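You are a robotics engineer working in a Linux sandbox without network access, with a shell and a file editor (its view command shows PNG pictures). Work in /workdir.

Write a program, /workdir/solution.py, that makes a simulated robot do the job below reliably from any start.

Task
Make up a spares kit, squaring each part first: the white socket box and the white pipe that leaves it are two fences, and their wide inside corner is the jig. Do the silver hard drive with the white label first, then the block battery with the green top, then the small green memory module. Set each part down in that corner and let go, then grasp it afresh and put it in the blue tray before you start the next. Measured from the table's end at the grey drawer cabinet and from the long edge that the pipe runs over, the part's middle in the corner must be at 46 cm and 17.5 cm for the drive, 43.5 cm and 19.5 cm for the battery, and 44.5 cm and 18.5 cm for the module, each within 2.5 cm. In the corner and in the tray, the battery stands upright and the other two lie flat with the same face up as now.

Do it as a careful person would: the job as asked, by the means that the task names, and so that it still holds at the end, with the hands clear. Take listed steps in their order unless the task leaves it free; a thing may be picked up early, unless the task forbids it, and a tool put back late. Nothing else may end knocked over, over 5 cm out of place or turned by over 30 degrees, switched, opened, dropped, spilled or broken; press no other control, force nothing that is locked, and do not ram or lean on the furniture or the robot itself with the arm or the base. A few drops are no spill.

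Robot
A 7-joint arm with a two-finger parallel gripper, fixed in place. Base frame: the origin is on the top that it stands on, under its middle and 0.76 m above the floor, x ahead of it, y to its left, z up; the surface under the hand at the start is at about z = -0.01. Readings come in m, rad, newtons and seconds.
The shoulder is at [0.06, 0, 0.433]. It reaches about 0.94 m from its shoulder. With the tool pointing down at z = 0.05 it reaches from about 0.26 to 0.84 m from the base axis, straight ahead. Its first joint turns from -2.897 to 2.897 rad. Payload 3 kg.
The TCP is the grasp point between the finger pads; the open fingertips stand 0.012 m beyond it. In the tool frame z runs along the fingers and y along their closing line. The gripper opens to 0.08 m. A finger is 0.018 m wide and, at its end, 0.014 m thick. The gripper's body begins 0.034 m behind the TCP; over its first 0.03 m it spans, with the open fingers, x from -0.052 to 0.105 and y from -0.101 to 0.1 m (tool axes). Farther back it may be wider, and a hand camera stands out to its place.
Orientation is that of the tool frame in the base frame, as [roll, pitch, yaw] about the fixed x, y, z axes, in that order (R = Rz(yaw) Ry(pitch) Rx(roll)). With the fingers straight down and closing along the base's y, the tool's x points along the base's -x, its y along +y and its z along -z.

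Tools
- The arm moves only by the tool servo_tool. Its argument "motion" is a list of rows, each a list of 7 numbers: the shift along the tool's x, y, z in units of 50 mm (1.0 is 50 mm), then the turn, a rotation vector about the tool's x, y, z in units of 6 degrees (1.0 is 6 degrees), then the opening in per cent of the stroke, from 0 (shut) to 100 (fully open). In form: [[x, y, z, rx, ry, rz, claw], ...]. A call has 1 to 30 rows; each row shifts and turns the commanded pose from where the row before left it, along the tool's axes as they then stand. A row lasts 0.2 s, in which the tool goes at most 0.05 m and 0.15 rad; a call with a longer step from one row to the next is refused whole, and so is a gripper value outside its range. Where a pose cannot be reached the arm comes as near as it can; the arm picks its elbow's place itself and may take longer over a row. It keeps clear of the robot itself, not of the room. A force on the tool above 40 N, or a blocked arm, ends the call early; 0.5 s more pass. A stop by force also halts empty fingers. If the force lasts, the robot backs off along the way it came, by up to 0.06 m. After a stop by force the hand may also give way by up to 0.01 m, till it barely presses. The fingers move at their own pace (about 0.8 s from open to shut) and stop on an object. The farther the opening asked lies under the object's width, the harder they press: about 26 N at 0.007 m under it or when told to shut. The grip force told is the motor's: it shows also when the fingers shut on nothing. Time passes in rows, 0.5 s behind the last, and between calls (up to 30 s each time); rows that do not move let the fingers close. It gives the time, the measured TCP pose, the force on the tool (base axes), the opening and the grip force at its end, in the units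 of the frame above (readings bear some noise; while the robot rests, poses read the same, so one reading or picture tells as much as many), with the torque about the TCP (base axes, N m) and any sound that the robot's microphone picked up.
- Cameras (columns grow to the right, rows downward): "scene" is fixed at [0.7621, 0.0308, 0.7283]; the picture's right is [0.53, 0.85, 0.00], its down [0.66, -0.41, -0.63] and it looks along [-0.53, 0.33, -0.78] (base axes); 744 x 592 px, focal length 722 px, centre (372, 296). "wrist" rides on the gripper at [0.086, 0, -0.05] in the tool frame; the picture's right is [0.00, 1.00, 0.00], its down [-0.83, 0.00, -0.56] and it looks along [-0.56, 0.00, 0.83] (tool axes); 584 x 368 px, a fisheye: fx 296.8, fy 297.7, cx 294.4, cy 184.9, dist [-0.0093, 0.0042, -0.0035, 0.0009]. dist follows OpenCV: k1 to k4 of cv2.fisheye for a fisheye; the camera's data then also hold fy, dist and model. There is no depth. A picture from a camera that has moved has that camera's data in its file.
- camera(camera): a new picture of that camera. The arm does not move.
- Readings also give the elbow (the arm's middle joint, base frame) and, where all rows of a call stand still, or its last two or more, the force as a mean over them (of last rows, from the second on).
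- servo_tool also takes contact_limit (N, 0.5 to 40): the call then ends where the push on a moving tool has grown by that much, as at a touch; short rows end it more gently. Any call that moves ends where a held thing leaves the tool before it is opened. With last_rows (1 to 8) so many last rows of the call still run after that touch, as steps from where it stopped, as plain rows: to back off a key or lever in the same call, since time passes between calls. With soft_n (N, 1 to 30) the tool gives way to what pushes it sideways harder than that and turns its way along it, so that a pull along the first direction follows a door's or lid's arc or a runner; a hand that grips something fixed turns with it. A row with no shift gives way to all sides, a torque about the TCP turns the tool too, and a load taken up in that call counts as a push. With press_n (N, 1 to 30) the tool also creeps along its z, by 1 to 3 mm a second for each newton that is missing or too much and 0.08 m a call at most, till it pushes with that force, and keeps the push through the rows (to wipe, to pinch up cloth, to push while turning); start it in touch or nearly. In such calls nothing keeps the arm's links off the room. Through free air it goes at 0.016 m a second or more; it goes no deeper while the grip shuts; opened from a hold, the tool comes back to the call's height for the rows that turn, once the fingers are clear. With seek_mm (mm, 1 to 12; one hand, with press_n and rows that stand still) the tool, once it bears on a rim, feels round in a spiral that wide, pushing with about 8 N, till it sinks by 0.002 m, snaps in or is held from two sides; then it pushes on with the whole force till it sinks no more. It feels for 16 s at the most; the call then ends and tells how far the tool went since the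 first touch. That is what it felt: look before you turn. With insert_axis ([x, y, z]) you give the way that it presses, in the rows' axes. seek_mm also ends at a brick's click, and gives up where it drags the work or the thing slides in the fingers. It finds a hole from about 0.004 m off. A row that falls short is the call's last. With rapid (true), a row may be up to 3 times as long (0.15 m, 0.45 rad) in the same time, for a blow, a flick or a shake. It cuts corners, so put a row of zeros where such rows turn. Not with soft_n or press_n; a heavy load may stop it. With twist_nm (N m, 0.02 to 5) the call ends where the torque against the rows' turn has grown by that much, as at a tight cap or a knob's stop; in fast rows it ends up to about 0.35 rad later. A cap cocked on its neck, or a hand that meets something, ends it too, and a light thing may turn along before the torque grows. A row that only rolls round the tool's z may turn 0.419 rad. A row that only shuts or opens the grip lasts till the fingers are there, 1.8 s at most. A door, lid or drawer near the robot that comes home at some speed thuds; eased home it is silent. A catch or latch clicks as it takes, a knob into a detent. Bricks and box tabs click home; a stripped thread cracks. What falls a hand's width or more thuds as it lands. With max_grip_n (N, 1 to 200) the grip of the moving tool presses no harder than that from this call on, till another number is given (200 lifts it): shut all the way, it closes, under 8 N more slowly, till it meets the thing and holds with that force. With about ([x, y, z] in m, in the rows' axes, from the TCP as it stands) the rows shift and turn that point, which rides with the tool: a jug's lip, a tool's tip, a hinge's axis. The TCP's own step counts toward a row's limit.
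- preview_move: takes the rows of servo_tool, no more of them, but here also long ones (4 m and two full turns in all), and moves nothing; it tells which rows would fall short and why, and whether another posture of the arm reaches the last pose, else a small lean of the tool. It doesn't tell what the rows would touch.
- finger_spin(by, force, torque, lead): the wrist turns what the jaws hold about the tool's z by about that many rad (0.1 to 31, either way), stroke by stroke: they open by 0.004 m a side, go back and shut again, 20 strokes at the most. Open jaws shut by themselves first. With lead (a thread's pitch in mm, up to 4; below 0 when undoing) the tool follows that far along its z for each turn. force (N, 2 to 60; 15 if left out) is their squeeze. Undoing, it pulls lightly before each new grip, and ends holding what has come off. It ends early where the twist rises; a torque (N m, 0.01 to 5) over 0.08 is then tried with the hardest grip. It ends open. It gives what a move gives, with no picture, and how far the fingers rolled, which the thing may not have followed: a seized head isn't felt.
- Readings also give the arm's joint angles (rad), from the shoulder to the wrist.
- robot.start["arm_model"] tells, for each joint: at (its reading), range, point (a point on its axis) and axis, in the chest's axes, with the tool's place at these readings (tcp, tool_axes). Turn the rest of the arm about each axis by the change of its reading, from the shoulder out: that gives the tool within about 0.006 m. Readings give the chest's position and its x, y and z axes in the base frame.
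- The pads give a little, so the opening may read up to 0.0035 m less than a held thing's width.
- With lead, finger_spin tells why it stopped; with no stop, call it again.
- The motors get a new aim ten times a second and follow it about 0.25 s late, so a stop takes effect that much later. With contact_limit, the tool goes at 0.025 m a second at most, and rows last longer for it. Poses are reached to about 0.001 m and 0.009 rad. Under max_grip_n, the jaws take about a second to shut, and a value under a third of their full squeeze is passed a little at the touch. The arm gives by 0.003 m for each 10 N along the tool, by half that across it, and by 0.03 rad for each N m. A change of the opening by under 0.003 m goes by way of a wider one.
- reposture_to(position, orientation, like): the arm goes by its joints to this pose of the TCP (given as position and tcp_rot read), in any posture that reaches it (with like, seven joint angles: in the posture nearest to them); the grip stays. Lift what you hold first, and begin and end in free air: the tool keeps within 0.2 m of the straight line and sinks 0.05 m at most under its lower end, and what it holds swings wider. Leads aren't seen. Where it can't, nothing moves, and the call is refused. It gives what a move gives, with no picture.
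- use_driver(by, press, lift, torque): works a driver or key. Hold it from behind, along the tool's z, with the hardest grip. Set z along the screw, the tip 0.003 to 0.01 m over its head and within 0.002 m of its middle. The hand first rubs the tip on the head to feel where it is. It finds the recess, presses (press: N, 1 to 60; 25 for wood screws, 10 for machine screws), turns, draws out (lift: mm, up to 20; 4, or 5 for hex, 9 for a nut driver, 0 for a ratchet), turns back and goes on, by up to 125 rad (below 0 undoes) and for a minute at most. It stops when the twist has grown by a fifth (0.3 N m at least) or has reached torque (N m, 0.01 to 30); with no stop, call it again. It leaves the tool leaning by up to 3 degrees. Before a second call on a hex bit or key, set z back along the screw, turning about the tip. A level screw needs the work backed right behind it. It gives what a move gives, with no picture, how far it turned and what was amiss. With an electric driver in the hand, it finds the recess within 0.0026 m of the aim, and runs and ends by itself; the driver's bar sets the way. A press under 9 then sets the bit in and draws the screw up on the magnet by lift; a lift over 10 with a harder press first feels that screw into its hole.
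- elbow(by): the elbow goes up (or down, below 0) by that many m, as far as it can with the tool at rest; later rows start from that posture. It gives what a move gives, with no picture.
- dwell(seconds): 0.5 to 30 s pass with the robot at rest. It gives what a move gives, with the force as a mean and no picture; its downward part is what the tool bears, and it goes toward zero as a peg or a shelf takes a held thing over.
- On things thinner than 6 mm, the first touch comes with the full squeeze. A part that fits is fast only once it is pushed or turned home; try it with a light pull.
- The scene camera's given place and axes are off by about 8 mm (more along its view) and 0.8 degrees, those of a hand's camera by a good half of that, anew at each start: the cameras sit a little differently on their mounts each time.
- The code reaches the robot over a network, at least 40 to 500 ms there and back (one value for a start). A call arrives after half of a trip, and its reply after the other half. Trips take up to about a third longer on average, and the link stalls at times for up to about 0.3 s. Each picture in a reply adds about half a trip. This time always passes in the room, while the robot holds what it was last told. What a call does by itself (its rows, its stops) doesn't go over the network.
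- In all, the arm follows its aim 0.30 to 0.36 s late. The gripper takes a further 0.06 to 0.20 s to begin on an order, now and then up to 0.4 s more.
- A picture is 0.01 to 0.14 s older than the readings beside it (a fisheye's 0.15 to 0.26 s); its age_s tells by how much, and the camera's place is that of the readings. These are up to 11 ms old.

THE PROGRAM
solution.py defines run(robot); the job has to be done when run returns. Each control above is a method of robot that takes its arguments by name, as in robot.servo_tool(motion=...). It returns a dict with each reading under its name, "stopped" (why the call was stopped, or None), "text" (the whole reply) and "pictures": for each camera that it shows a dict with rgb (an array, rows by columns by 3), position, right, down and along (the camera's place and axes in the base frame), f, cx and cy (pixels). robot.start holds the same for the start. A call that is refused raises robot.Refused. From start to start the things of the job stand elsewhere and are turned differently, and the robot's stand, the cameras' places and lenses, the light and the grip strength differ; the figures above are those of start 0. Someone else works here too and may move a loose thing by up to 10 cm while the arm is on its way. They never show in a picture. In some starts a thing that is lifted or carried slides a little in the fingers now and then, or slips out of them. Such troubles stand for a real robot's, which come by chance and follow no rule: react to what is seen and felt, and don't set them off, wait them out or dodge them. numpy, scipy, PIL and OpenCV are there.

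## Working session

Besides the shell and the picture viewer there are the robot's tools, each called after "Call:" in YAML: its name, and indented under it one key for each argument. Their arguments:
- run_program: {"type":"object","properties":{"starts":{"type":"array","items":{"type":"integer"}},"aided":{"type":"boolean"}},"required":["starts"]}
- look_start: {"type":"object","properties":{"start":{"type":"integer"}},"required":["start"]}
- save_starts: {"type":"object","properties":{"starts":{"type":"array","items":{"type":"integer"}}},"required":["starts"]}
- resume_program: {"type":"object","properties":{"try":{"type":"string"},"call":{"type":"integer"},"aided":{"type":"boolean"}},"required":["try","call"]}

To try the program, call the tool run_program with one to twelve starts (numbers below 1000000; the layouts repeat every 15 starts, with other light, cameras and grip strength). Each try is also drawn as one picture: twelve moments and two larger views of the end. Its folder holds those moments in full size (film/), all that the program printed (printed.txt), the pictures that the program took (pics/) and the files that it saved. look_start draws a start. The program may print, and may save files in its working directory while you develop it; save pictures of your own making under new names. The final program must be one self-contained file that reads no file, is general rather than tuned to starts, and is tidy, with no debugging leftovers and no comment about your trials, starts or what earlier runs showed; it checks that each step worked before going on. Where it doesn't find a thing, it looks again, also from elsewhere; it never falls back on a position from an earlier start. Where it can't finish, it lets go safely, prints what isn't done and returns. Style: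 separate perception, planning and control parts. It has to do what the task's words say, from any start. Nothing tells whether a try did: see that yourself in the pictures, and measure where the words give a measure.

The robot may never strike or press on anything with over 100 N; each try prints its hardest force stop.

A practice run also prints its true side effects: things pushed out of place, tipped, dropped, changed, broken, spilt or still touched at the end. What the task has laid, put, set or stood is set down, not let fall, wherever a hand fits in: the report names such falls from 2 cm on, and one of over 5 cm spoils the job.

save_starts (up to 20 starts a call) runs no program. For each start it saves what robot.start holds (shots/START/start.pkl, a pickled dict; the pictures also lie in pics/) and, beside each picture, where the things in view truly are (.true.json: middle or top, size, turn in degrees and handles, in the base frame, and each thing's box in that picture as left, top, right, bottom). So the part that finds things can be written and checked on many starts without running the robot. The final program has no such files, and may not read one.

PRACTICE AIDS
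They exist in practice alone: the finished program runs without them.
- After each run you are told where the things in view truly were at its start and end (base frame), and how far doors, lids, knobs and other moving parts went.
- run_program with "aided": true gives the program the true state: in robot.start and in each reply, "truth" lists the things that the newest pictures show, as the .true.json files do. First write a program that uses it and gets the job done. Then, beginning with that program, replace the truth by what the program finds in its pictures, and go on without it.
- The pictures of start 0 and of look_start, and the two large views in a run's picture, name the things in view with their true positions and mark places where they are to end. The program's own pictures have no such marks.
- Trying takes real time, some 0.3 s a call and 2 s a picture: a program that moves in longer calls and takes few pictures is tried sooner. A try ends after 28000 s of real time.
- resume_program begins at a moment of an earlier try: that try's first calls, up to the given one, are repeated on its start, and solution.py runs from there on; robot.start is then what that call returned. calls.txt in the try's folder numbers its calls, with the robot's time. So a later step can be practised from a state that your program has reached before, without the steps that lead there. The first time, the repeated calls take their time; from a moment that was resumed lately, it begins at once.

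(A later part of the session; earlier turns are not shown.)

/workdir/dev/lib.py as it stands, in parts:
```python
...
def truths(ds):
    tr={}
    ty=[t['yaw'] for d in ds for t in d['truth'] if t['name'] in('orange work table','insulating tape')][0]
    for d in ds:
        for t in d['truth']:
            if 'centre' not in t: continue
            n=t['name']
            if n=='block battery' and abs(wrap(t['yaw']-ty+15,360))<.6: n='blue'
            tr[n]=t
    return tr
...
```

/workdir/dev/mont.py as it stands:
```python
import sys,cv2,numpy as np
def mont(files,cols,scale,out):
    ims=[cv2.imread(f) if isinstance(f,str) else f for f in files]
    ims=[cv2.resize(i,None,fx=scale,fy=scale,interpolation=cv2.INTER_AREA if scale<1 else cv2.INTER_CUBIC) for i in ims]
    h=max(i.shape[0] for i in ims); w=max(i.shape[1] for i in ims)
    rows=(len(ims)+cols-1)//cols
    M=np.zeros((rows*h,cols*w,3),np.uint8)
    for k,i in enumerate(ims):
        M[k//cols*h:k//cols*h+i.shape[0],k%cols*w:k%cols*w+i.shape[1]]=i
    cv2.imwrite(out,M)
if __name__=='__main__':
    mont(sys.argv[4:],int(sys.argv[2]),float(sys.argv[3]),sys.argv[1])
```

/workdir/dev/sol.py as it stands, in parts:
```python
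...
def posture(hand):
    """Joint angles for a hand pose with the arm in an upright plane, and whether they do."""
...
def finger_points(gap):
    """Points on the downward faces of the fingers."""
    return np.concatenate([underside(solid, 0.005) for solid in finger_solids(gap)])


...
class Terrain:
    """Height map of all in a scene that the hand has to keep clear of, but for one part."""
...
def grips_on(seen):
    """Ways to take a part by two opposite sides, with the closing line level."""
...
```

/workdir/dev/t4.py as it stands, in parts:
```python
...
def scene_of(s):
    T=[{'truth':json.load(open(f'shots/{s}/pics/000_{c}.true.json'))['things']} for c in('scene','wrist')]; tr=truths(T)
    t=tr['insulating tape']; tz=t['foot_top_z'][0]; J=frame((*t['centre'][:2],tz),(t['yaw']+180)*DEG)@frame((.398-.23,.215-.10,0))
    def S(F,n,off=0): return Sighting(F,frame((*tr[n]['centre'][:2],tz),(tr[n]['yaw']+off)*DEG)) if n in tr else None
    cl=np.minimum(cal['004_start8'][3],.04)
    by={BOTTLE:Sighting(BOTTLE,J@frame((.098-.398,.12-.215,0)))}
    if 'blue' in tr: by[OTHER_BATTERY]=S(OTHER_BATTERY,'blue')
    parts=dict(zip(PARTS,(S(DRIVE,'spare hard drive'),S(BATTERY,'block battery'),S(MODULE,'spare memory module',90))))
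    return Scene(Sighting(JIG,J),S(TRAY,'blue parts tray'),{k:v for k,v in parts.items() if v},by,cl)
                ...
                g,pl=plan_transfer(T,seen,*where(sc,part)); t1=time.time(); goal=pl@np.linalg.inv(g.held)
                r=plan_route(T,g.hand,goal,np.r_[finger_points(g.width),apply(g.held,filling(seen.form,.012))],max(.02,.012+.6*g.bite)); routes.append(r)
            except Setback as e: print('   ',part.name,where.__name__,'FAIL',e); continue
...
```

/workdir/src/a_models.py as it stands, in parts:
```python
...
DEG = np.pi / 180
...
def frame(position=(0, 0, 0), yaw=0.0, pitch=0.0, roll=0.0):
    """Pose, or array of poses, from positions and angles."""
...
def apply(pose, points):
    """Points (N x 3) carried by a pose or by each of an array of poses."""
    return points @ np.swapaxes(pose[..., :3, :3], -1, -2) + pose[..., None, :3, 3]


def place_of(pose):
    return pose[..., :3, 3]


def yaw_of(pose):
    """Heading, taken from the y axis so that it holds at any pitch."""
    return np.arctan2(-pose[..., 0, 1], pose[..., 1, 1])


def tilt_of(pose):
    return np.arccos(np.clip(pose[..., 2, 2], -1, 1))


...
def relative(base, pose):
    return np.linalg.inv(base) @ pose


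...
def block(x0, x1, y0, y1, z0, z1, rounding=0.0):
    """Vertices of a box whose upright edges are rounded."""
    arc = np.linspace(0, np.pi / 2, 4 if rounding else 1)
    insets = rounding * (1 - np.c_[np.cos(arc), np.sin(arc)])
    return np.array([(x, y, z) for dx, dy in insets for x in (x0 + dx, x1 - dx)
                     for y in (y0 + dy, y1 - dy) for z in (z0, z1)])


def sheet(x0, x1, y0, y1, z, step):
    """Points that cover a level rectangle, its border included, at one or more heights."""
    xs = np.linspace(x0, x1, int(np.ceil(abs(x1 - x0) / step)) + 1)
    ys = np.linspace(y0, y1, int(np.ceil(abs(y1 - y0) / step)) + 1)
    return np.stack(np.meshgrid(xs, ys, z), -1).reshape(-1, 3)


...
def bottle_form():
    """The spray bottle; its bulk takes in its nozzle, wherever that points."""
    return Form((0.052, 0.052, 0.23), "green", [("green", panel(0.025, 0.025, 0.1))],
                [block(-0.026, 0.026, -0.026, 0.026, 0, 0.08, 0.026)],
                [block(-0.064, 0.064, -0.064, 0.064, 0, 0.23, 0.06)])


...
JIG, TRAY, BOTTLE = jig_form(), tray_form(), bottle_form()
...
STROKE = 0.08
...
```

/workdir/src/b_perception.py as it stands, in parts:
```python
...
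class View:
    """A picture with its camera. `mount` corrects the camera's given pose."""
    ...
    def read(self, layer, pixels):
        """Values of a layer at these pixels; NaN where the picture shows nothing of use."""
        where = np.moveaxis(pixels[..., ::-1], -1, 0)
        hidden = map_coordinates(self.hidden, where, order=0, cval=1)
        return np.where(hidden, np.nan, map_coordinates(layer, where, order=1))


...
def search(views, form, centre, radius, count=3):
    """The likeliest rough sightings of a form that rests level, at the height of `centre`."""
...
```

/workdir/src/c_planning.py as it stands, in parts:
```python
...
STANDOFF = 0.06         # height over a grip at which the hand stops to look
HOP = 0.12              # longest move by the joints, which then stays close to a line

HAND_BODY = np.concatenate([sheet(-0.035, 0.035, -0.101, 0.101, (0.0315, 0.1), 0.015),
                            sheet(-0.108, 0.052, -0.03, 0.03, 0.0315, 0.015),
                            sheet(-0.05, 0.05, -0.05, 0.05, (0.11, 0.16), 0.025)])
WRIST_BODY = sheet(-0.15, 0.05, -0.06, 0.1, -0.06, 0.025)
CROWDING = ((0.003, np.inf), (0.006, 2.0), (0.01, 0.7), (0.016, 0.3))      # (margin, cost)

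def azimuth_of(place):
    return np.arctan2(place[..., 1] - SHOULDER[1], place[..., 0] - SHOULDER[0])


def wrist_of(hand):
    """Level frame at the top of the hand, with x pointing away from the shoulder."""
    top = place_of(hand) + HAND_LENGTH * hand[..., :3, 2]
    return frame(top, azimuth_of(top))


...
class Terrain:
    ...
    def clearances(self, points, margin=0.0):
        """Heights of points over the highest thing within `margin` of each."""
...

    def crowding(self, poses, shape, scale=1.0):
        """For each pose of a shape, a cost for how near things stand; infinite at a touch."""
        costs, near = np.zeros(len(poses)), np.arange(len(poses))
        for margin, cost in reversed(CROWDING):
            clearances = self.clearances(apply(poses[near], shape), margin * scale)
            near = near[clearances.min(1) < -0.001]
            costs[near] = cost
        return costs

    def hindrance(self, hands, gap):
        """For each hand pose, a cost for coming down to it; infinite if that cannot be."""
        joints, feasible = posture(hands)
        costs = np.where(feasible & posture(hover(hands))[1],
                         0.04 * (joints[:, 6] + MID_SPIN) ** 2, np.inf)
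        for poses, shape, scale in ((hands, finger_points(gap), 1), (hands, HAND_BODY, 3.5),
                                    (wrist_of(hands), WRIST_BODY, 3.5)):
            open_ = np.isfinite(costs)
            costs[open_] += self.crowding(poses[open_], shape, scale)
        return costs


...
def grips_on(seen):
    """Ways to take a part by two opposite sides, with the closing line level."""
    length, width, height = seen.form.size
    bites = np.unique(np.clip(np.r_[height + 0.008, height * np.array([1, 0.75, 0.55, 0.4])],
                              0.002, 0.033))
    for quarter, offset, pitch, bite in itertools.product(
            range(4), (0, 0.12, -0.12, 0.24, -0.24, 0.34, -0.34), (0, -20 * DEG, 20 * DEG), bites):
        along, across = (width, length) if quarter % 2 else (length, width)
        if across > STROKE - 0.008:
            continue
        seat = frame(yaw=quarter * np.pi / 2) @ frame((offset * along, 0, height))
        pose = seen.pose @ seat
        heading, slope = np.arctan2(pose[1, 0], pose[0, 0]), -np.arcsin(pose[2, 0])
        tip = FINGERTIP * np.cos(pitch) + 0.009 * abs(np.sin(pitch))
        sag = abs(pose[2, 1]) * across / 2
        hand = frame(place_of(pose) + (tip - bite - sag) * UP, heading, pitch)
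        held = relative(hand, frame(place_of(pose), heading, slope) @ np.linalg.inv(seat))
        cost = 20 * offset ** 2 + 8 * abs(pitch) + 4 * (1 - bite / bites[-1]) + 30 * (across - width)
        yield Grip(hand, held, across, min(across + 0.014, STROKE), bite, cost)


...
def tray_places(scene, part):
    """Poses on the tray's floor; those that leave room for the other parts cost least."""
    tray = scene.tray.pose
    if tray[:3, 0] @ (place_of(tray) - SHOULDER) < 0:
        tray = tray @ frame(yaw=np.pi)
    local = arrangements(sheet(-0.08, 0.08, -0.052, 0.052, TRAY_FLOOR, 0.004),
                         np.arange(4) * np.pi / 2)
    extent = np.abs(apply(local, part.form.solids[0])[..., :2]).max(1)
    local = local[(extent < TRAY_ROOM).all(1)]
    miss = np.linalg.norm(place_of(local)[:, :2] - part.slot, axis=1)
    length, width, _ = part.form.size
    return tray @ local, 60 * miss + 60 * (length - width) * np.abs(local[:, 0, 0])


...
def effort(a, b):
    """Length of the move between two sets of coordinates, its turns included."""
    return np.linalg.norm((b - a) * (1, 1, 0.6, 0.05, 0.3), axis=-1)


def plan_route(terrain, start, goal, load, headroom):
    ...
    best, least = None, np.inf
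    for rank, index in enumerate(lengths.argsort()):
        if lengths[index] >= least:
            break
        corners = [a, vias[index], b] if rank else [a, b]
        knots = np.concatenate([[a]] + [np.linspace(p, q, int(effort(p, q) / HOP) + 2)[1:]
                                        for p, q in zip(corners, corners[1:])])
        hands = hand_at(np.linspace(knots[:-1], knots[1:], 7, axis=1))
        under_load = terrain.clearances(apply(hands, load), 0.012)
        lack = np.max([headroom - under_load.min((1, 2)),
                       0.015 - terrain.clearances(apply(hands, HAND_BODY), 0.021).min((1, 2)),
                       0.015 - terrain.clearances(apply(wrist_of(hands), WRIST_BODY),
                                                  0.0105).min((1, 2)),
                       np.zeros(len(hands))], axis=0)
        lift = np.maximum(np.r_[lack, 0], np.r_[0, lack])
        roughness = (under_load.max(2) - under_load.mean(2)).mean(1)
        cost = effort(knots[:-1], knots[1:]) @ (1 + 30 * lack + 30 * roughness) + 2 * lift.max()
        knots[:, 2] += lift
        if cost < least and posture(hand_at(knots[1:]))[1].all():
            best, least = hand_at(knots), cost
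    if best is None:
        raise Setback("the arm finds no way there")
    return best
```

```bash
cd /workdir && python - <<'EOF'
s=open('src/a_models.py').read()
s=s.replace('''    """The spray bottle; its bulk takes in its nozzle, wherever that points."""''','''    """The spray bottle, the one tall thing near the parts. Its foot gives its outline."""''').replace("block(-0.064, 0.064, -0.064, 0.064, 0, 0.23, 0.06)","block(-0.04, 0.04, -0.04, 0.04, 0, 0.23, 0.04)")
open('src/a_models.py','w').write(s)
s=open('src/c_planning.py').read()
s=s.replace('''        cost = 20 * offset ** 2 + 8 * abs(pitch) + 4 * (1 - bite / bites[-1]) + 30 * (across - width)
''','''        cost = (20 * offset ** 2 + 8 * abs(pitch) + 60 * (across - width) + (bite < bites[-1])
                + 10 * max(0, 1 - bite / min(height, bites[-1])))
''')
s=s.replace("return tray @ local, 60 * miss + 60 *","return tray @ local, 120 * miss + 120 *")
s=s.replace("HOP = 0.12 ","HOP = 0.08 ")
s=s.replace('''        under_load = terrain.clearances(apply(hands, load), 0.012)
        lack = np.max([headroom - under_load.min((1, 2)),
                       0.015 - terrain.clearances(apply(hands, HAND_BODY), 0.021).min((1, 2)),
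                       0.015 - terrain.clearances(apply(wrist_of(hands), WRIST_BODY),
                                                  0.0105).min((1, 2)),
                       np.zeros(len(hands))], axis=0)
        lift = np.maximum(np.r_[lack, 0], np.r_[0, lack])
        roughness = (under_load.max(2) - under_load.mean(2)).mean(1)
        cost = effort(knots[:-1], knots[1:]) @ (1 + 30 * lack + 30 * roughness) + 2 * lift.max()
''','''        lacks = [terrain.lack(hands, load, 0.008, headroom),
                 terrain.lack(hands, HAND_BODY, 0.035, 0.01),
                 terrain.lack(wrist_of(hands), WRIST_BODY, 0.0105, 0.01)]
        needed = np.max(lacks, axis=(0, 2))
        lift = np.maximum(np.r_[needed, 0], np.r_[0, needed])
        exposure = sum(terrain.lack(hands, load, margin, headroom) for margin in (0, 0.016))
        cost = effort(knots[:-1], knots[1:]) @ (1 + 20 * (needed + exposure.mean(1))) + 2 * max(lift)
''')
s=s.replace('''    def crowding(self''','''    def lack(self, poses, shape, margin, headroom):
        """For each pose of a shape, how far it has to rise to have that headroom."""
        return np.maximum(headroom - self.clearances(apply(poses, shape), margin).min(-1), 0)

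    def crowding(self''')
open('src/c_planning.py','w').write(s)
s=open('dev/lib.py').read()
s=s.replace("ty=[t['yaw'] for d in ds for t in d['truth'] if t['name'] in('orange work table','insulating tape')][0]","ty=([t['yaw'] for d in ds for t in d['truth'] if t['name'] in('orange work table','insulating tape')]+[0])[0]")
open('dev/lib.py','w').write(s)
s=open('dev/t4.py').read()
s=s.replace("    t=tr['insulating tape']; tz=t['foot_top_z'][0]; J=frame((*t['centre'][:2],tz),(t['yaw']+180)*DEG)@frame((.398-.23,.215-.10,0))","""    tz=tr['blue parts tray']['foot_top_z'][0]
    if 'insulating tape' in tr: t=tr['insulating tape']; J=frame((*t['centre'][:2],tz),(t['yaw']+180)*DEG)@frame((.398-.23,.215-.10,0))
    else: v=[View(pickle.load(open(f'shots/{s}/start.pkl','rb'))['pictures']['scene'])]; J=search(v,JIG,np.array([.06,0,tz]),.95)[0].pose""").replace("max(.02,.012+.6*g.bite)",".012+.6*g.bite")
open('dev/t4.py','w').write(s)
EOF
python dev/t4.py
```

```text
layout 0 []
    hard dr jig_ t0.4+1.0 w0.07 b0.007 off0 p0 c2.0 h0.6 at [ 66. -54.] 90 z[26. 56. 56. 56. 56. 56.]
    hard dr tray t0.3+1.1 w0.07 b0.007 off-0 p0 c1.6 h0.7 at [32.  0.] -90 z[59. 67. 68. 69. 35. 34. 34. 34.]
    battery jig_places FAIL there is no room for the hand at the part or at its place
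    battery tray_places FAIL there is no room for the hand at the part or at its place
    memory  jig_ t0.2+1.0 w0.03 b0.002 off0 p0 c2.0 h1.0 at [ 47. -42.] 90 z[76. 76. 13. 53. 53. 53. 53.]
    memory  tray t0.3+0.9 w0.03 b0.002 off0 p0 c2.0 h0.7 at [-48.  20.] -90 z[53. 54. 54. 19. 18. 31. 31. 31.]
layout 1 []
    hard dr jig_ t0.4+1.0 w0.07 b0.007 off12 p0 c2.0 h0.6 at [ 66. -54.] -90 z[18. 18. 56. 68. 68. 59.]
    hard dr tray t0.3+1.2 w0.07 b0.007 off-0 p0 c1.6 h0.7 at [32.  0.] 90 z[59. 68. 69. 69. 35. 34. 34. 34.]
    battery jig_ t0.3+0.8 w0.026 b0.033 off9 p20 c5.3 h0.9 at [ 41. -20.] 180 z[152. 152.  32.  49.  53.  53.]
    battery tray t0.3+0.8 w0.026 b0.033 off0 p0 c1.6 h0.7 at [-52. -44.] -0 z[48. 50. 50. 39. 39. 50. 50. 35.]
    memory  jig_ t0.3+0.9 w0.03 b0.002 off-0 p0 c1.6 h1.0 at [ 47. -42.] 90 z[13. 13. 13. 18. 53. 53. 53.]
    memory  tray t0.3+0.9 w0.03 b0.002 off16 p0 c2.8 h1.4 at [-48.  24.] -90 z[53. 54. 54. 31. 31. 31.]
layout 2 []
    hard dr jig_ t0.4+1.0 w0.07 b0.007 off0 p0 c1.4 h0.8 at [ 66. -54.] -90 z[23. 26. 56. 56. 59. 59.]
    hard dr tray t0.3+1.2 w0.07 b0.007 off0 p0 c1.8 h2.0 at [-12.   0.] -90 z[68. 69. 69. 69. 34. 66. 66. 66.]
    battery jig_ t0.3+0.8 w0.017 b0.033 off0 p0 c2.4 h0.7 at [ 37. -26.] 90 z[184. 184.  39.  49.  49.  49.]
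    battery tray t0.3+0.9 w0.017 b0.033 off0 p0 c0.7 h0.3 at [52. 40.] -90 z[48. 50. 50. 38. 32. 32. 50. 50.]
    memory  jig_ t0.3+1.1 w0.03 b0.002 off16 p0 c2.9 h0.8 at [ 47. -42.] 90 z[13. 13. 13. 13. 53. 65. 65. 65.]
    memory module tray_places FAIL there is no room for the hand at the part or at its place
layout 3 []
    hard dr jig_ t0.4+1.2 w0.07 b0.007 off12 p0 c2.1 h0.9 at [ 66. -54.] 90 z[16. 18. 56. 56. 56. 56. 56.]
    hard dr tray t0.3+1.2 w0.07 b0.007 off0 p0 c1.9 h0.7 at [-32.   0.] 90 z[67. 68. 69. 57. 16. 34. 34. 34.]
    battery jig_ t0.3+0.7 w0.017 b0.033 off0 p0 c0.6 h0.7 at [ 37. -26.] 90 z[32. 32. 32. 49. 49. 49.]
    battery tray t0.3+0.8 w0.017 b0.033 off0 p0 c0.7 h0.3 at [52. 40.] -90 z[48. 50. 50. 32. 32. 50. 50.]
    memory  jig_ t0.2+1.0 w0.03 b0.002 off8 p0 c2.0 h1.3 at [ 47. -42.] 90 z[13. 13. 13. 13. 20. 53. 53. 53.]
    memory  tray t0.3+1.1 w0.03 b0.002 off16 p0 c3.0 h2.7 at [ 48. -20.] 90 z[53. 54. 54. 54. 13. 14. 61. 61. 61.]Traceback (most recent call last):
  File "/workdir/dev/t4.py", line 24, in <module>
    sc=scene_of(s); print('layout',s,[p.name for p in PARTS if p not in sc.parts]); routes=[]
  File "/workdir/dev/t4.py", line 7, in scene_of
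    tz=tr['blue parts tray']['foot_top_z'][0]
       ~~^^^^^^^^^^^^^^^^^^^
KeyError: 'blue parts tray'
```

```bash
cd /workdir && cat > dev/t5.py <<'EOF'
from t4 import *
for s in (0,1,2):
    sc=scene_of(s); part=PARTS[1]; T=Terrain(sc,part); seen=sc.parts[part]
    print(place_of(sc.bystanders[BOTTLE].pose),place_of(seen.pose),place_of(relative(wrist_of(seen.pose),sc.bystanders[BOTTLE].pose)),place_of(sc.tray.pose))
    for g in grips_on(seen):
        if g.bite>.03 and abs(g.held[0,3])<.001 and tilt_of(g.hand)<.1:
            h=g.hand[None]; print(yaw_of(g.hand)/DEG,posture(h)[1],T.crowding(h,finger_points(g.opening)),T.crowding(h,HAND_BODY,3.5),T.crowding(wrist_of(h),WRIST_BODY,3.5),place_of(relative(g.hand,sc.bystanders[BOTTLE].pose)))
EOF
python dev/t5.py; ls runs/005_start2 runs/005_start2/film | head -40
```

```text
[ 0.4015  0.0908 -0.01  ] [ 0.375  0.225 -0.01 ] [-0.0564 -0.1246 -0.207 ] [ 0.275  0.474 -0.01 ]
-9.0 [ True] [inf] [inf] [0.7] [ 0.0472 -0.1284 -0.0242]
80.99999999999999 [ True] [0.] [inf] [0.7] [-0.1284 -0.0472 -0.0242]
171.0 [ True] [inf] [inf] [0.7] [-0.0472  0.1284 -0.0242]
-99.00000000000003 [False] [0.] [0.3] [0.7] [ 0.1284  0.0472 -0.0242]
[ 0.4015  0.0908 -0.01  ] [ 0.388  0.234 -0.01 ] [-0.0722 -0.1244 -0.207 ] [ 0.27   0.479 -0.01 ]
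-3.0 [ True] [0.7] [inf] [0.7] [ 0.021  -0.1423 -0.0242]
87.0 [ True] [0.] [inf] [0.7] [-0.1423 -0.021  -0.0242]
177.0 [ True] [0.7] [inf] [0.7] [-0.021   0.1423 -0.0242]
-93.00000000000001 [False] [0.] [0.3] [0.7] [ 0.1423  0.021  -0.0242]
[0.454 0.609 0.   ] [0.37  0.496 0.   ] [ 0.1403 -0.0113 -0.207 ] [0.27  0.189 0.   ]
-0.0 [ True] [0.] [2.] [0.3] [ 0.084   0.113  -0.0242]
89.99999999999999 [ True] [2.] [0.7] [0.3] [ 0.113  -0.084  -0.0242]
180.0 [ True] [0.] [2.] [0.3] [-0.084  -0.113  -0.0242]
-90.00000000000001 [False] [2.] [2.] [0.3] [-0.113   0.084  -0.0242]
runs/005_start2:
calls.txt
film
film.png
log.txt
pics
printed.txt
solution.py
views.pkl

runs/005_start2/film:
00_0s.png
01_12s.png
02_34s.png
03_55s.png
04_76s.png
05_95s.png
06_123s.png
07_146s.png
08_173s.png
09_206s.png
10_258s.png
11_279s.png
```

```bash
cd /workdir && python - <<'EOF'
s=open('src/a_models.py').read()
s=s.replace("block(-0.04, 0.04, -0.04, 0.04, 0, 0.23, 0.04)","block(-0.029, 0.029, -0.029, 0.029, 0, 0.23, 0.027)")
open('src/a_models.py','w').write(s)
s=open('src/c_planning.py').read()
i=s.index('HAND_BODY = '); j=s.index('def azimuth_of')
s=s[:i]+'''# Points on the hand (tapering body, camera, flange) and under the wrist, a little too low.
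HAND_BODY = np.concatenate(
    [sheet(1.3 * y * y - 0.033, 0.033 - 1.3 * y * y, y, y, 0.0315, 0.012)
     for y in np.linspace(-0.101, 0.101, 21)]
    + [sheet(-0.108, 0.052, -0.023, 0.023, 0.0315, 0.012),
       sheet(-0.05, 0.05, -0.05, 0.05, (0.1, 0.16), 0.025)])
WRIST_BODY = sheet(-0.15, 0.05, -0.06, 0.1, -0.06, 0.025)

# (margin, cost) for anything that stands within that margin.
FINGER_MARGINS = ((0.016, 0.3), (0.01, 0.7), (0.006, 2.0), (0.002, np.inf))
BODY_MARGINS = ((0.046, 0.3), (0.026, 0.7), (0.016, 2.0), (0.006, 8.0), (0.004, np.inf))


'''+s[j:]
s=s.replace("def crowding(self, poses, shape, scale=1.0):","def crowding(self, poses, shape, margins=FINGER_MARGINS):").replace("in reversed(CROWDING)","in margins").replace("margin * scale)","margin)")
s=s.replace('''        for poses, shape, scale in ((hands, finger_points(gap), 1), (hands, HAND_BODY, 3.5),
                                    (wrist_of(hands), WRIST_BODY, 3.5)):
            open_ = np.isfinite(costs)
            costs[open_] += self.crowding(poses[open_], shape, scale)
''','''        for poses, shape, margins in ((hands, finger_points(gap), FINGER_MARGINS),
                                      (hands, HAND_BODY, BODY_MARGINS),
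                                      (wrist_of(hands), WRIST_BODY, BODY_MARGINS)):
            left = np.isfinite(costs)
            costs[left] += self.crowding(poses[left], shape, margins)
''')
s=s.replace("min(across + 0.014, STROKE)","across + 0.01")
i=s.index('        lacks = [terrain'); j=s.index('        knots[:, 2] += lift')
s=s[:i]+'''        wrists = wrist_of(hands)
        needed = np.max([terrain.lack(hands, load, 0.006, headroom),
                         terrain.lack(hands, HAND_BODY, 0.006, 0.01),
                         terrain.lack(wrists, WRIST_BODY, 0.006, 0.01)], axis=(0, 2))
        wanted = np.sum([terrain.lack(hands, load, 0, headroom),
                         terrain.lack(hands, load, 0.016, headroom),
                         terrain.lack(hands, HAND_BODY, 0.016, 0),
                         terrain.lack(hands, HAND_BODY, 0.046, 0),
                         terrain.lack(wrists, WRIST_BODY, 0.026, 0)], axis=0).mean(1)
        lift = np.maximum(np.r_[needed, 0], np.r_[0, needed])
        cost = effort(knots[:-1], knots[1:]) @ (1 + 20 * (needed + wanted)) + 10 * lift.max()
'''+s[j:]
open('src/c_planning.py','w').write(s)
s=open('dev/t4.py').read()
s=s.replace("    tz=tr['blue","    if 'blue parts tray' not in tr: return None\n    tz=tr['blue").replace("sc=scene_of(s); print","sc=scene_of(s)\n    if sc is None: continue\n    print")
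open('dev/t4.py','w').write(s)
EOF
python dev/t4.py
```

```text
layout 0 []
    hard dr jig_ t0.4+1.4 w0.07 b0.007 off0 p0 c2.0 h0.6 at [ 66. -54.] 90 z[23. 56. 56. 56. 56. 56.]
    hard dr tray t0.3+1.6 w0.07 b0.007 off12 p0 c1.6 h0.7 at [32.  0.] -90 z[59. 67. 68. 69. 18. 34. 34. 34.]
    battery jig_ t0.3+1.2 w0.026 b0.033 off7 p20 c4.3 h0.5 at [ 43. -26.] 180 z[32. 32. 32. 49. 49. 49.]
    battery tray t0.3+1.3 w0.026 b0.033 off0 p0 c0.9 h0.3 at [-52. -44.] -0 z[48. 50. 50. 39. 39. 50. 50. 35.]
    memory  jig_ t0.2+1.4 w0.03 b0.002 off0 p0 c1.6 h0.7 at [ 51. -42.] 90 z[13. 13. 13. 13. 30. 30. 30.]
    memory  tray t0.3+1.2 w0.03 b0.002 off16 p0 c2.5 h1.4 at [-48.  20.] -90 z[53. 54. 54. 14. 13. 31. 31. 31.]
layout 1 []
    hard dr jig_ t0.4+1.3 w0.07 b0.007 off12 p0 c2.0 h0.3 at [ 66. -54.] -90 z[16. 18. 56. 68. 68. 59.]
    hard dr tray t0.3+1.5 w0.07 b0.007 off12 p0 c1.6 h0.7 at [32.  0.] 90 z[56. 57. 57. 56. 35. 34. 34.]
    battery jig_ t0.3+1.1 w0.017 b0.033 off-3 p0 c3.0 h0.3 at [ 39. -26.] 90 z[32. 32. 32. 49. 49. 49.]
    battery tray t0.3+1.3 w0.017 b0.033 off-0 p0 c0.3 h0.3 at [-56. -40.] -90 z[48. 50. 50. 39. 39. 50. 50. 35.]
    memory  jig_ t0.2+1.4 w0.03 b0.002 off8 p0 c1.6 h0.3 at [ 51. -42.] 90 z[13. 13. 13. 13. 30. 30. 30.]
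    memory  tray t0.3+1.2 w0.03 b0.002 off23 p0 c3.7 h1.4 at [-48.  24.] -90 z[52. 54. 54. 31. 31. 31.]
layout 2 []
    hard dr jig_ t0.4+1.4 w0.07 b0.007 off12 p0 c1.4 h0.5 at [ 66. -54.] -90 z[23. 26. 56. 56. 59. 59.]
    hard dr tray t0.3+1.9 w0.07 b0.007 off12 p0 c1.8 h2.0 at [-16.   0.] -90 z[56. 56. 56. 56. 40. 40. 34. 34. 34. 34.]
    battery jig_ t0.3+1.2 w0.017 b0.033 off0 p0 c0.4 h0.3 at [ 39. -26.] 90 z[32. 32. 32. 49. 49. 49.]
    battery tray t0.3+1.4 w0.017 b0.033 off0 p0 c0.3 h0.3 at [56. 40.] -90 z[48. 50. 50. 38. 32. 32. 50. 50.]
    memory  jig_ t0.2+1.7 w0.03 b0.002 off8 p0 c2.0 h0.5 at [ 51. -42.] 90 z[13. 13. 37. 37. 37. 53. 53. 53. 53.]
    memory module tray_places FAIL there is no room for the hand at the part or at its place
layout 3 []
    hard dr jig_ t0.4+1.8 w0.07 b0.007 off12 p0 c1.7 h0.6 at [ 66. -54.] 90 z[16. 16. 56. 56. 56. 56. 56.]
    hard dr tray t0.3+1.8 w0.07 b0.007 off12 p0 c1.9 h0.7 at [-32.   0.] 90 z[56. 56. 56. 56. 57. 16. 34. 34. 34.]
    battery jig_ t0.3+1.2 w0.017 b0.033 off3 p0 c0.3 h0.3 at [ 39. -26.] 90 z[32. 32. 32. 49. 49. 49.]
    battery tray t0.3+1.3 w0.017 b0.033 off0 p0 c0.3 h0.3 at [56. 40.] -90 z[48. 50. 50. 32. 32. 32. 50. 50.]
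    memory  jig_ t0.2+1.6 w0.03 b0.002 off8 p0 c1.6 h0.6 at [ 51. -42.] 90 z[13. 13. 13. 13. 53. 53. 53. 53.]
    memory  tray t0.3+1.6 w0.03 b0.002 off23 p0 c3.9 h1.4 at [ 52. -24.] 90 z[53. 54. 54. 54. 13. 31. 61. 61. 61.]
layout 5 []
    hard dr jig_ t0.3+1.3 w0.07 b0.007 off12 p0 c1.9 h0.3 at [ 66. -54.] -90 z[56. 68. 68. 68. 68. 68.]
    hard dr tray t0.3+1.6 w0.07 b0.007 off12 p0 c1.6 h0.7 at [32. -0.] 90 z[65. 68. 68. 68. 68. 34. 34.]
    battery jig_ t0.3+1.0 w0.017 b0.033 off-3 p0 c1.0 h0.3 at [ 39. -26.] -90 z[32. 49. 49. 49.]
    battery tray t0.3+1.4 w0.017 b0.033 off0 p0 c0.3 h0.3 at [-56. -40.] 90 z[70. 73. 72. 72. 50. 50. 38.]
    memory  jig_ t0.2+1.4 w0.03 b0.002 off8 p0 c1.3 h0.3 at [ 51. -42.] -90 z[13. 13. 13. 53. 53. 53. 53.]
    memory  tray t0.3+1.4 w0.03 b0.002 off23 p0 c3.6 h1.4 at [-48.  20.] 90 z[53. 54. 54. 20. 32. 32. 31. 31.]
layout 6 []
    hard dr jig_ t0.4+1.5 w0.07 b0.007 off12 p0 c1.8 h0.3 at [ 66. -54.] 90 z[18. 56. 56. 59. 59.]
    hard dr tray t0.3+1.8 w0.07 b0.007 off12 p0 c1.6 h0.7 at [32.  0.] -90 z[56. 57. 57. 57. 18. 16. 34. 34. 34.]
    battery jig_ t0.3+1.3 w0.017 b0.033 off0 p0 c0.4 h0.3 at [ 39. -26.] -90 z[32. 32. 32. 49. 49. 49.]
    battery tray t0.3+1.4 w0.017 b0.033 off-0 p0 c0.3 h0.3 at [-56. -40.] 90 z[48. 50. 50. 32. 32. 50. 50. 35.]
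    memory  jig_ t0.3+1.4 w0.0676 b0.002 off0 p0 c4.4 h1.4 at [ 61. -34.] 180 z[13. 13. 13. 13. 30. 30. 30. 30.]
    memory  tray t0.4+1.6 w0.0676 b0.002 off5 p20 c7.2 h1.1 at [-24.   4.] -90 z[30. 31. 31. 31. 25. 14. 13. 31. 57. 57.]
layout 7 []
    hard dr jig_ t0.4+1.4 w0.07 b0.007 off12 p0 c1.3 h0.3 at [ 66. -54.] -90 z[56. 56. 56. 56. 56.]
    hard dr tray t0.3+1.7 w0.07 b0.007 off12 p0 c1.6 h0.7 at [32. -0.] 90 z[59. 60. 57. 57. 18. 34. 34. 34.]
    battery jig_ t0.3+1.4 w0.026 b0.033 off-9 p20 c5.6 h0.3 at [ 43. -26.] -0 z[32. 32. 36. 59. 59. 59.]
    battery tray t0.3+1.3 w0.026 b0.033 off-0 p0 c0.9 h0.7 at [-56. -44.] 180 z[48. 50. 50. 39. 39. 50. 50. 35.]
    memory  jig_ t0.2+1.4 w0.03 b0.002 off8 p0 c1.6 h0.3 at [ 51. -42.] -90 z[13. 13. 13. 13. 30. 30. 30.]
    memory  tray t0.3+1.3 w0.03 b0.002 off16 p0 c2.5 h1.4 at [-52.  20.] 90 z[52. 54. 54. 31. 31. 31.]
layout 8 []
    hard dr jig_ t0.3+1.4 w0.07 b0.007 off0 p0 c1.3 h0.6 at [ 66. -54.] -90 z[26. 26. 56. 56. 56. 56.]
    hard dr tray t0.3+1.8 w0.07 b0.007 off12 p0 c1.6 h0.7 at [32.  0.] 90 z[56. 57. 57. 56. 35. 34. 34. 34.]
    battery jig_ t0.3+1.4 w0.017 b0.033 off0 p0 c0.4 h0.3 at [ 39. -26.] 90 z[32. 32. 32. 49. 49. 49.]
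    battery tray t0.3+1.5 w0.017 b0.033 off0 p0 c0.3 h0.3 at [-56. -40.] -90 z[71. 72. 73. 32. 50. 50. 35.]
    memory  jig_ t0.3+1.7 w0.03 b0.002 off5 p20 c3.8 h0.9 at [ 53. -42.] 90 z[13. 13. 13. 14. 24. 30. 30. 30.]
    memory  tray t0.3+1.4 w0.03 b0.002 off23 p0 c3.7 h1.4 at [-52.  20.] -90 z[52. 53. 54. 18. 18. 31. 31. 31.]
layout 9 []
    hard dr jig_ t0.3+1.4 w0.07 b0.007 off24 p0 c2.5 h0.3 at [ 66. -54.] -90 z[68. 68. 68. 68. 68.]
    hard dr tray t0.3+1.7 w0.07 b0.007 off12 p0 c1.6 h0.7 at [32.  0.] 90 z[56. 57. 57. 56. 34. 34. 34. 34.]
    battery jig_ t0.3+1.4 w0.026 b0.033 off-9 p20 c4.3 h0.3 at [ 43. -26.] 0 z[32. 32. 32. 32. 71. 71. 71.]
    battery tray t0.3+1.3 w0.026 b0.033 off0 p0 c0.9 h0.3 at [-52. -44.] 180 z[48. 50. 50. 32. 32. 50. 50. 35.]
    memory  jig_ t0.2+1.5 w0.03 b0.002 off-8 p0 c3.3 h0.7 at [ 53. -42.] -90 z[13. 13. 13. 53. 53. 53. 30.]
    memory  tray t0.3+1.4 w0.03 b0.002 off16 p0 c2.5 h1.4 at [-48.  20.] 90 z[52. 54. 54. 20. 31. 31. 31.]
layout 10 []
    hard dr jig_ t0.4+1.4 w0.07 b0.007 off12 p0 c1.6 h0.3 at [ 66. -54.] -90 z[56. 56. 56. 56. 56. 56.]
    hard dr tray t0.3+1.7 w0.07 b0.007 off12 p0 c1.6 h0.7 at [32.  0.] 90 z[56. 57. 57. 56. 35. 34. 34.]
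    battery jig_ t0.3+1.2 w0.026 b0.033 off0 p0 c1.2 h0.7 at [ 39. -20.] 0 z[32. 32. 49. 49. 49.]
    battery tray t0.3+1.3 w0.026 b0.033 off0 p0 c1.3 h0.3 at [-52. -40.] 180 z[48. 50. 50. 39. 39. 50. 50. 35.]
    memory  jig_ t0.2+1.5 w0.03 b0.002 off8 p0 c1.6 h0.3 at [ 51. -42.] 90 z[13. 13. 13. 53. 53. 30. 30.]
    memory  tray t0.3+1.3 w0.03 b0.002 off16 p0 c2.5 h1.4 at [-52.  24.] -90 z[53. 54. 54. 14. 13. 31. 31. 31.]
layout 11 []
    hard dr jig_ t0.4+1.7 w0.07 b0.007 off12 p0 c1.7 h0.5 at [ 66. -54.] 90 z[16. 23. 56. 56. 56. 56. 56.]
    hard dr tray t0.3+1.9 w0.07 b0.007 off12 p0 c1.8 h1.0 at [-32.   0.] 90 z[56. 57. 57. 57. 23. 23. 34. 34. 34.]
    battery jig_ t0.3+1.2 w0.026 b0.033 off0 p0 c0.6 h0.3 at [ 43. -26.] -0 z[32. 32. 37. 49. 49. 49.]
    battery tray t0.3+1.3 w0.026 b0.033 off0 p0 c0.9 h0.3 at [52. 44.] 180 z[48. 50. 50. 32. 32. 32. 50. 50.]
    memory  jig_ t0.2+1.5 w0.03 b0.002 off8 p0 c1.6 h0.5 at [ 51. -42.] 90 z[13. 13. 13. 13. 13. 53. 53. 53.]
    memory  tray t0.3+1.7 w0.03 b0.002 off16 p0 c2.7 h1.4 at [ 52. -24.] 90 z[52. 54. 54. 32. 13. 31. 61. 61. 61.]
layout 12 []
    hard dr jig_ t0.3+1.4 w0.07 b0.007 off12 p0 c2.0 h0.3 at [ 66. -54.] -90 z[16. 16. 35. 56. 56. 56. 56.]
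    hard dr tray t0.3+1.6 w0.07 b0.007 off12 p0 c1.6 h0.7 at [32. -0.] 90 z[56. 57. 57. 56. 35. 34. 34. 34.]
    battery jig_ t0.3+1.2 w0.017 b0.033 off3 p0 c0.8 h0.3 at [ 39. -26.] -90 z[32. 32. 49. 49. 49.]
    battery tray t0.3+1.3 w0.017 b0.033 off0 p0 c0.3 h0.3 at [-56. -40.] 90 z[71. 73. 73. 32. 50. 50. 35.]
    memory  jig_ t0.2+1.4 w0.03 b0.002 off8 p0 c1.6 h0.6 at [ 47. -42.] 90 z[13. 13. 13. 13. 53. 53. 53.]
    memory  tray t0.3+1.3 w0.03 b0.002 off23 p0 c4.0 h1.4 at [-52.  20.] -90 z[53. 54. 54. 14. 18. 31. 31. 31.]
layout 14 []
    hard dr jig_ t0.3+1.4 w0.07 b0.007 off12 p0 c1.9 h0.3 at [ 66. -54.] -90 z[56. 68. 68. 68. 68.]
    hard dr tray t0.3+1.7 w0.07 b0.007 off12 p0 c1.6 h0.7 at [32. -0.] 90 z[59. 60. 57. 57. 35. 18. 34. 34. 34.]
    battery jig_ t0.3+1.3 w0.017 b0.033 off-0 p0 c0.9 h0.3 at [ 39. -26.] 90 z[32. 32. 37. 49. 49. 32. 32.]
    battery tray t0.3+1.4 w0.017 b0.033 off0 p0 c0.3 h0.3 at [-56. -40.] -90 z[71. 72. 73. 39. 38. 50. 50. 35.]
    memory  jig_ t0.3+1.3 w0.03 b0.002 off-8 p0 c2.0 h0.7 at [ 53. -42.] -90 z[13. 13. 13. 13. 53. 53. 53.]
    memory  tray t0.3+1.4 w0.03 b0.002 off23 p0 c3.7 h1.4 at [-52.  20.] 90 z[52. 54. 54. 18. 18. 31. 31. 31.]
```

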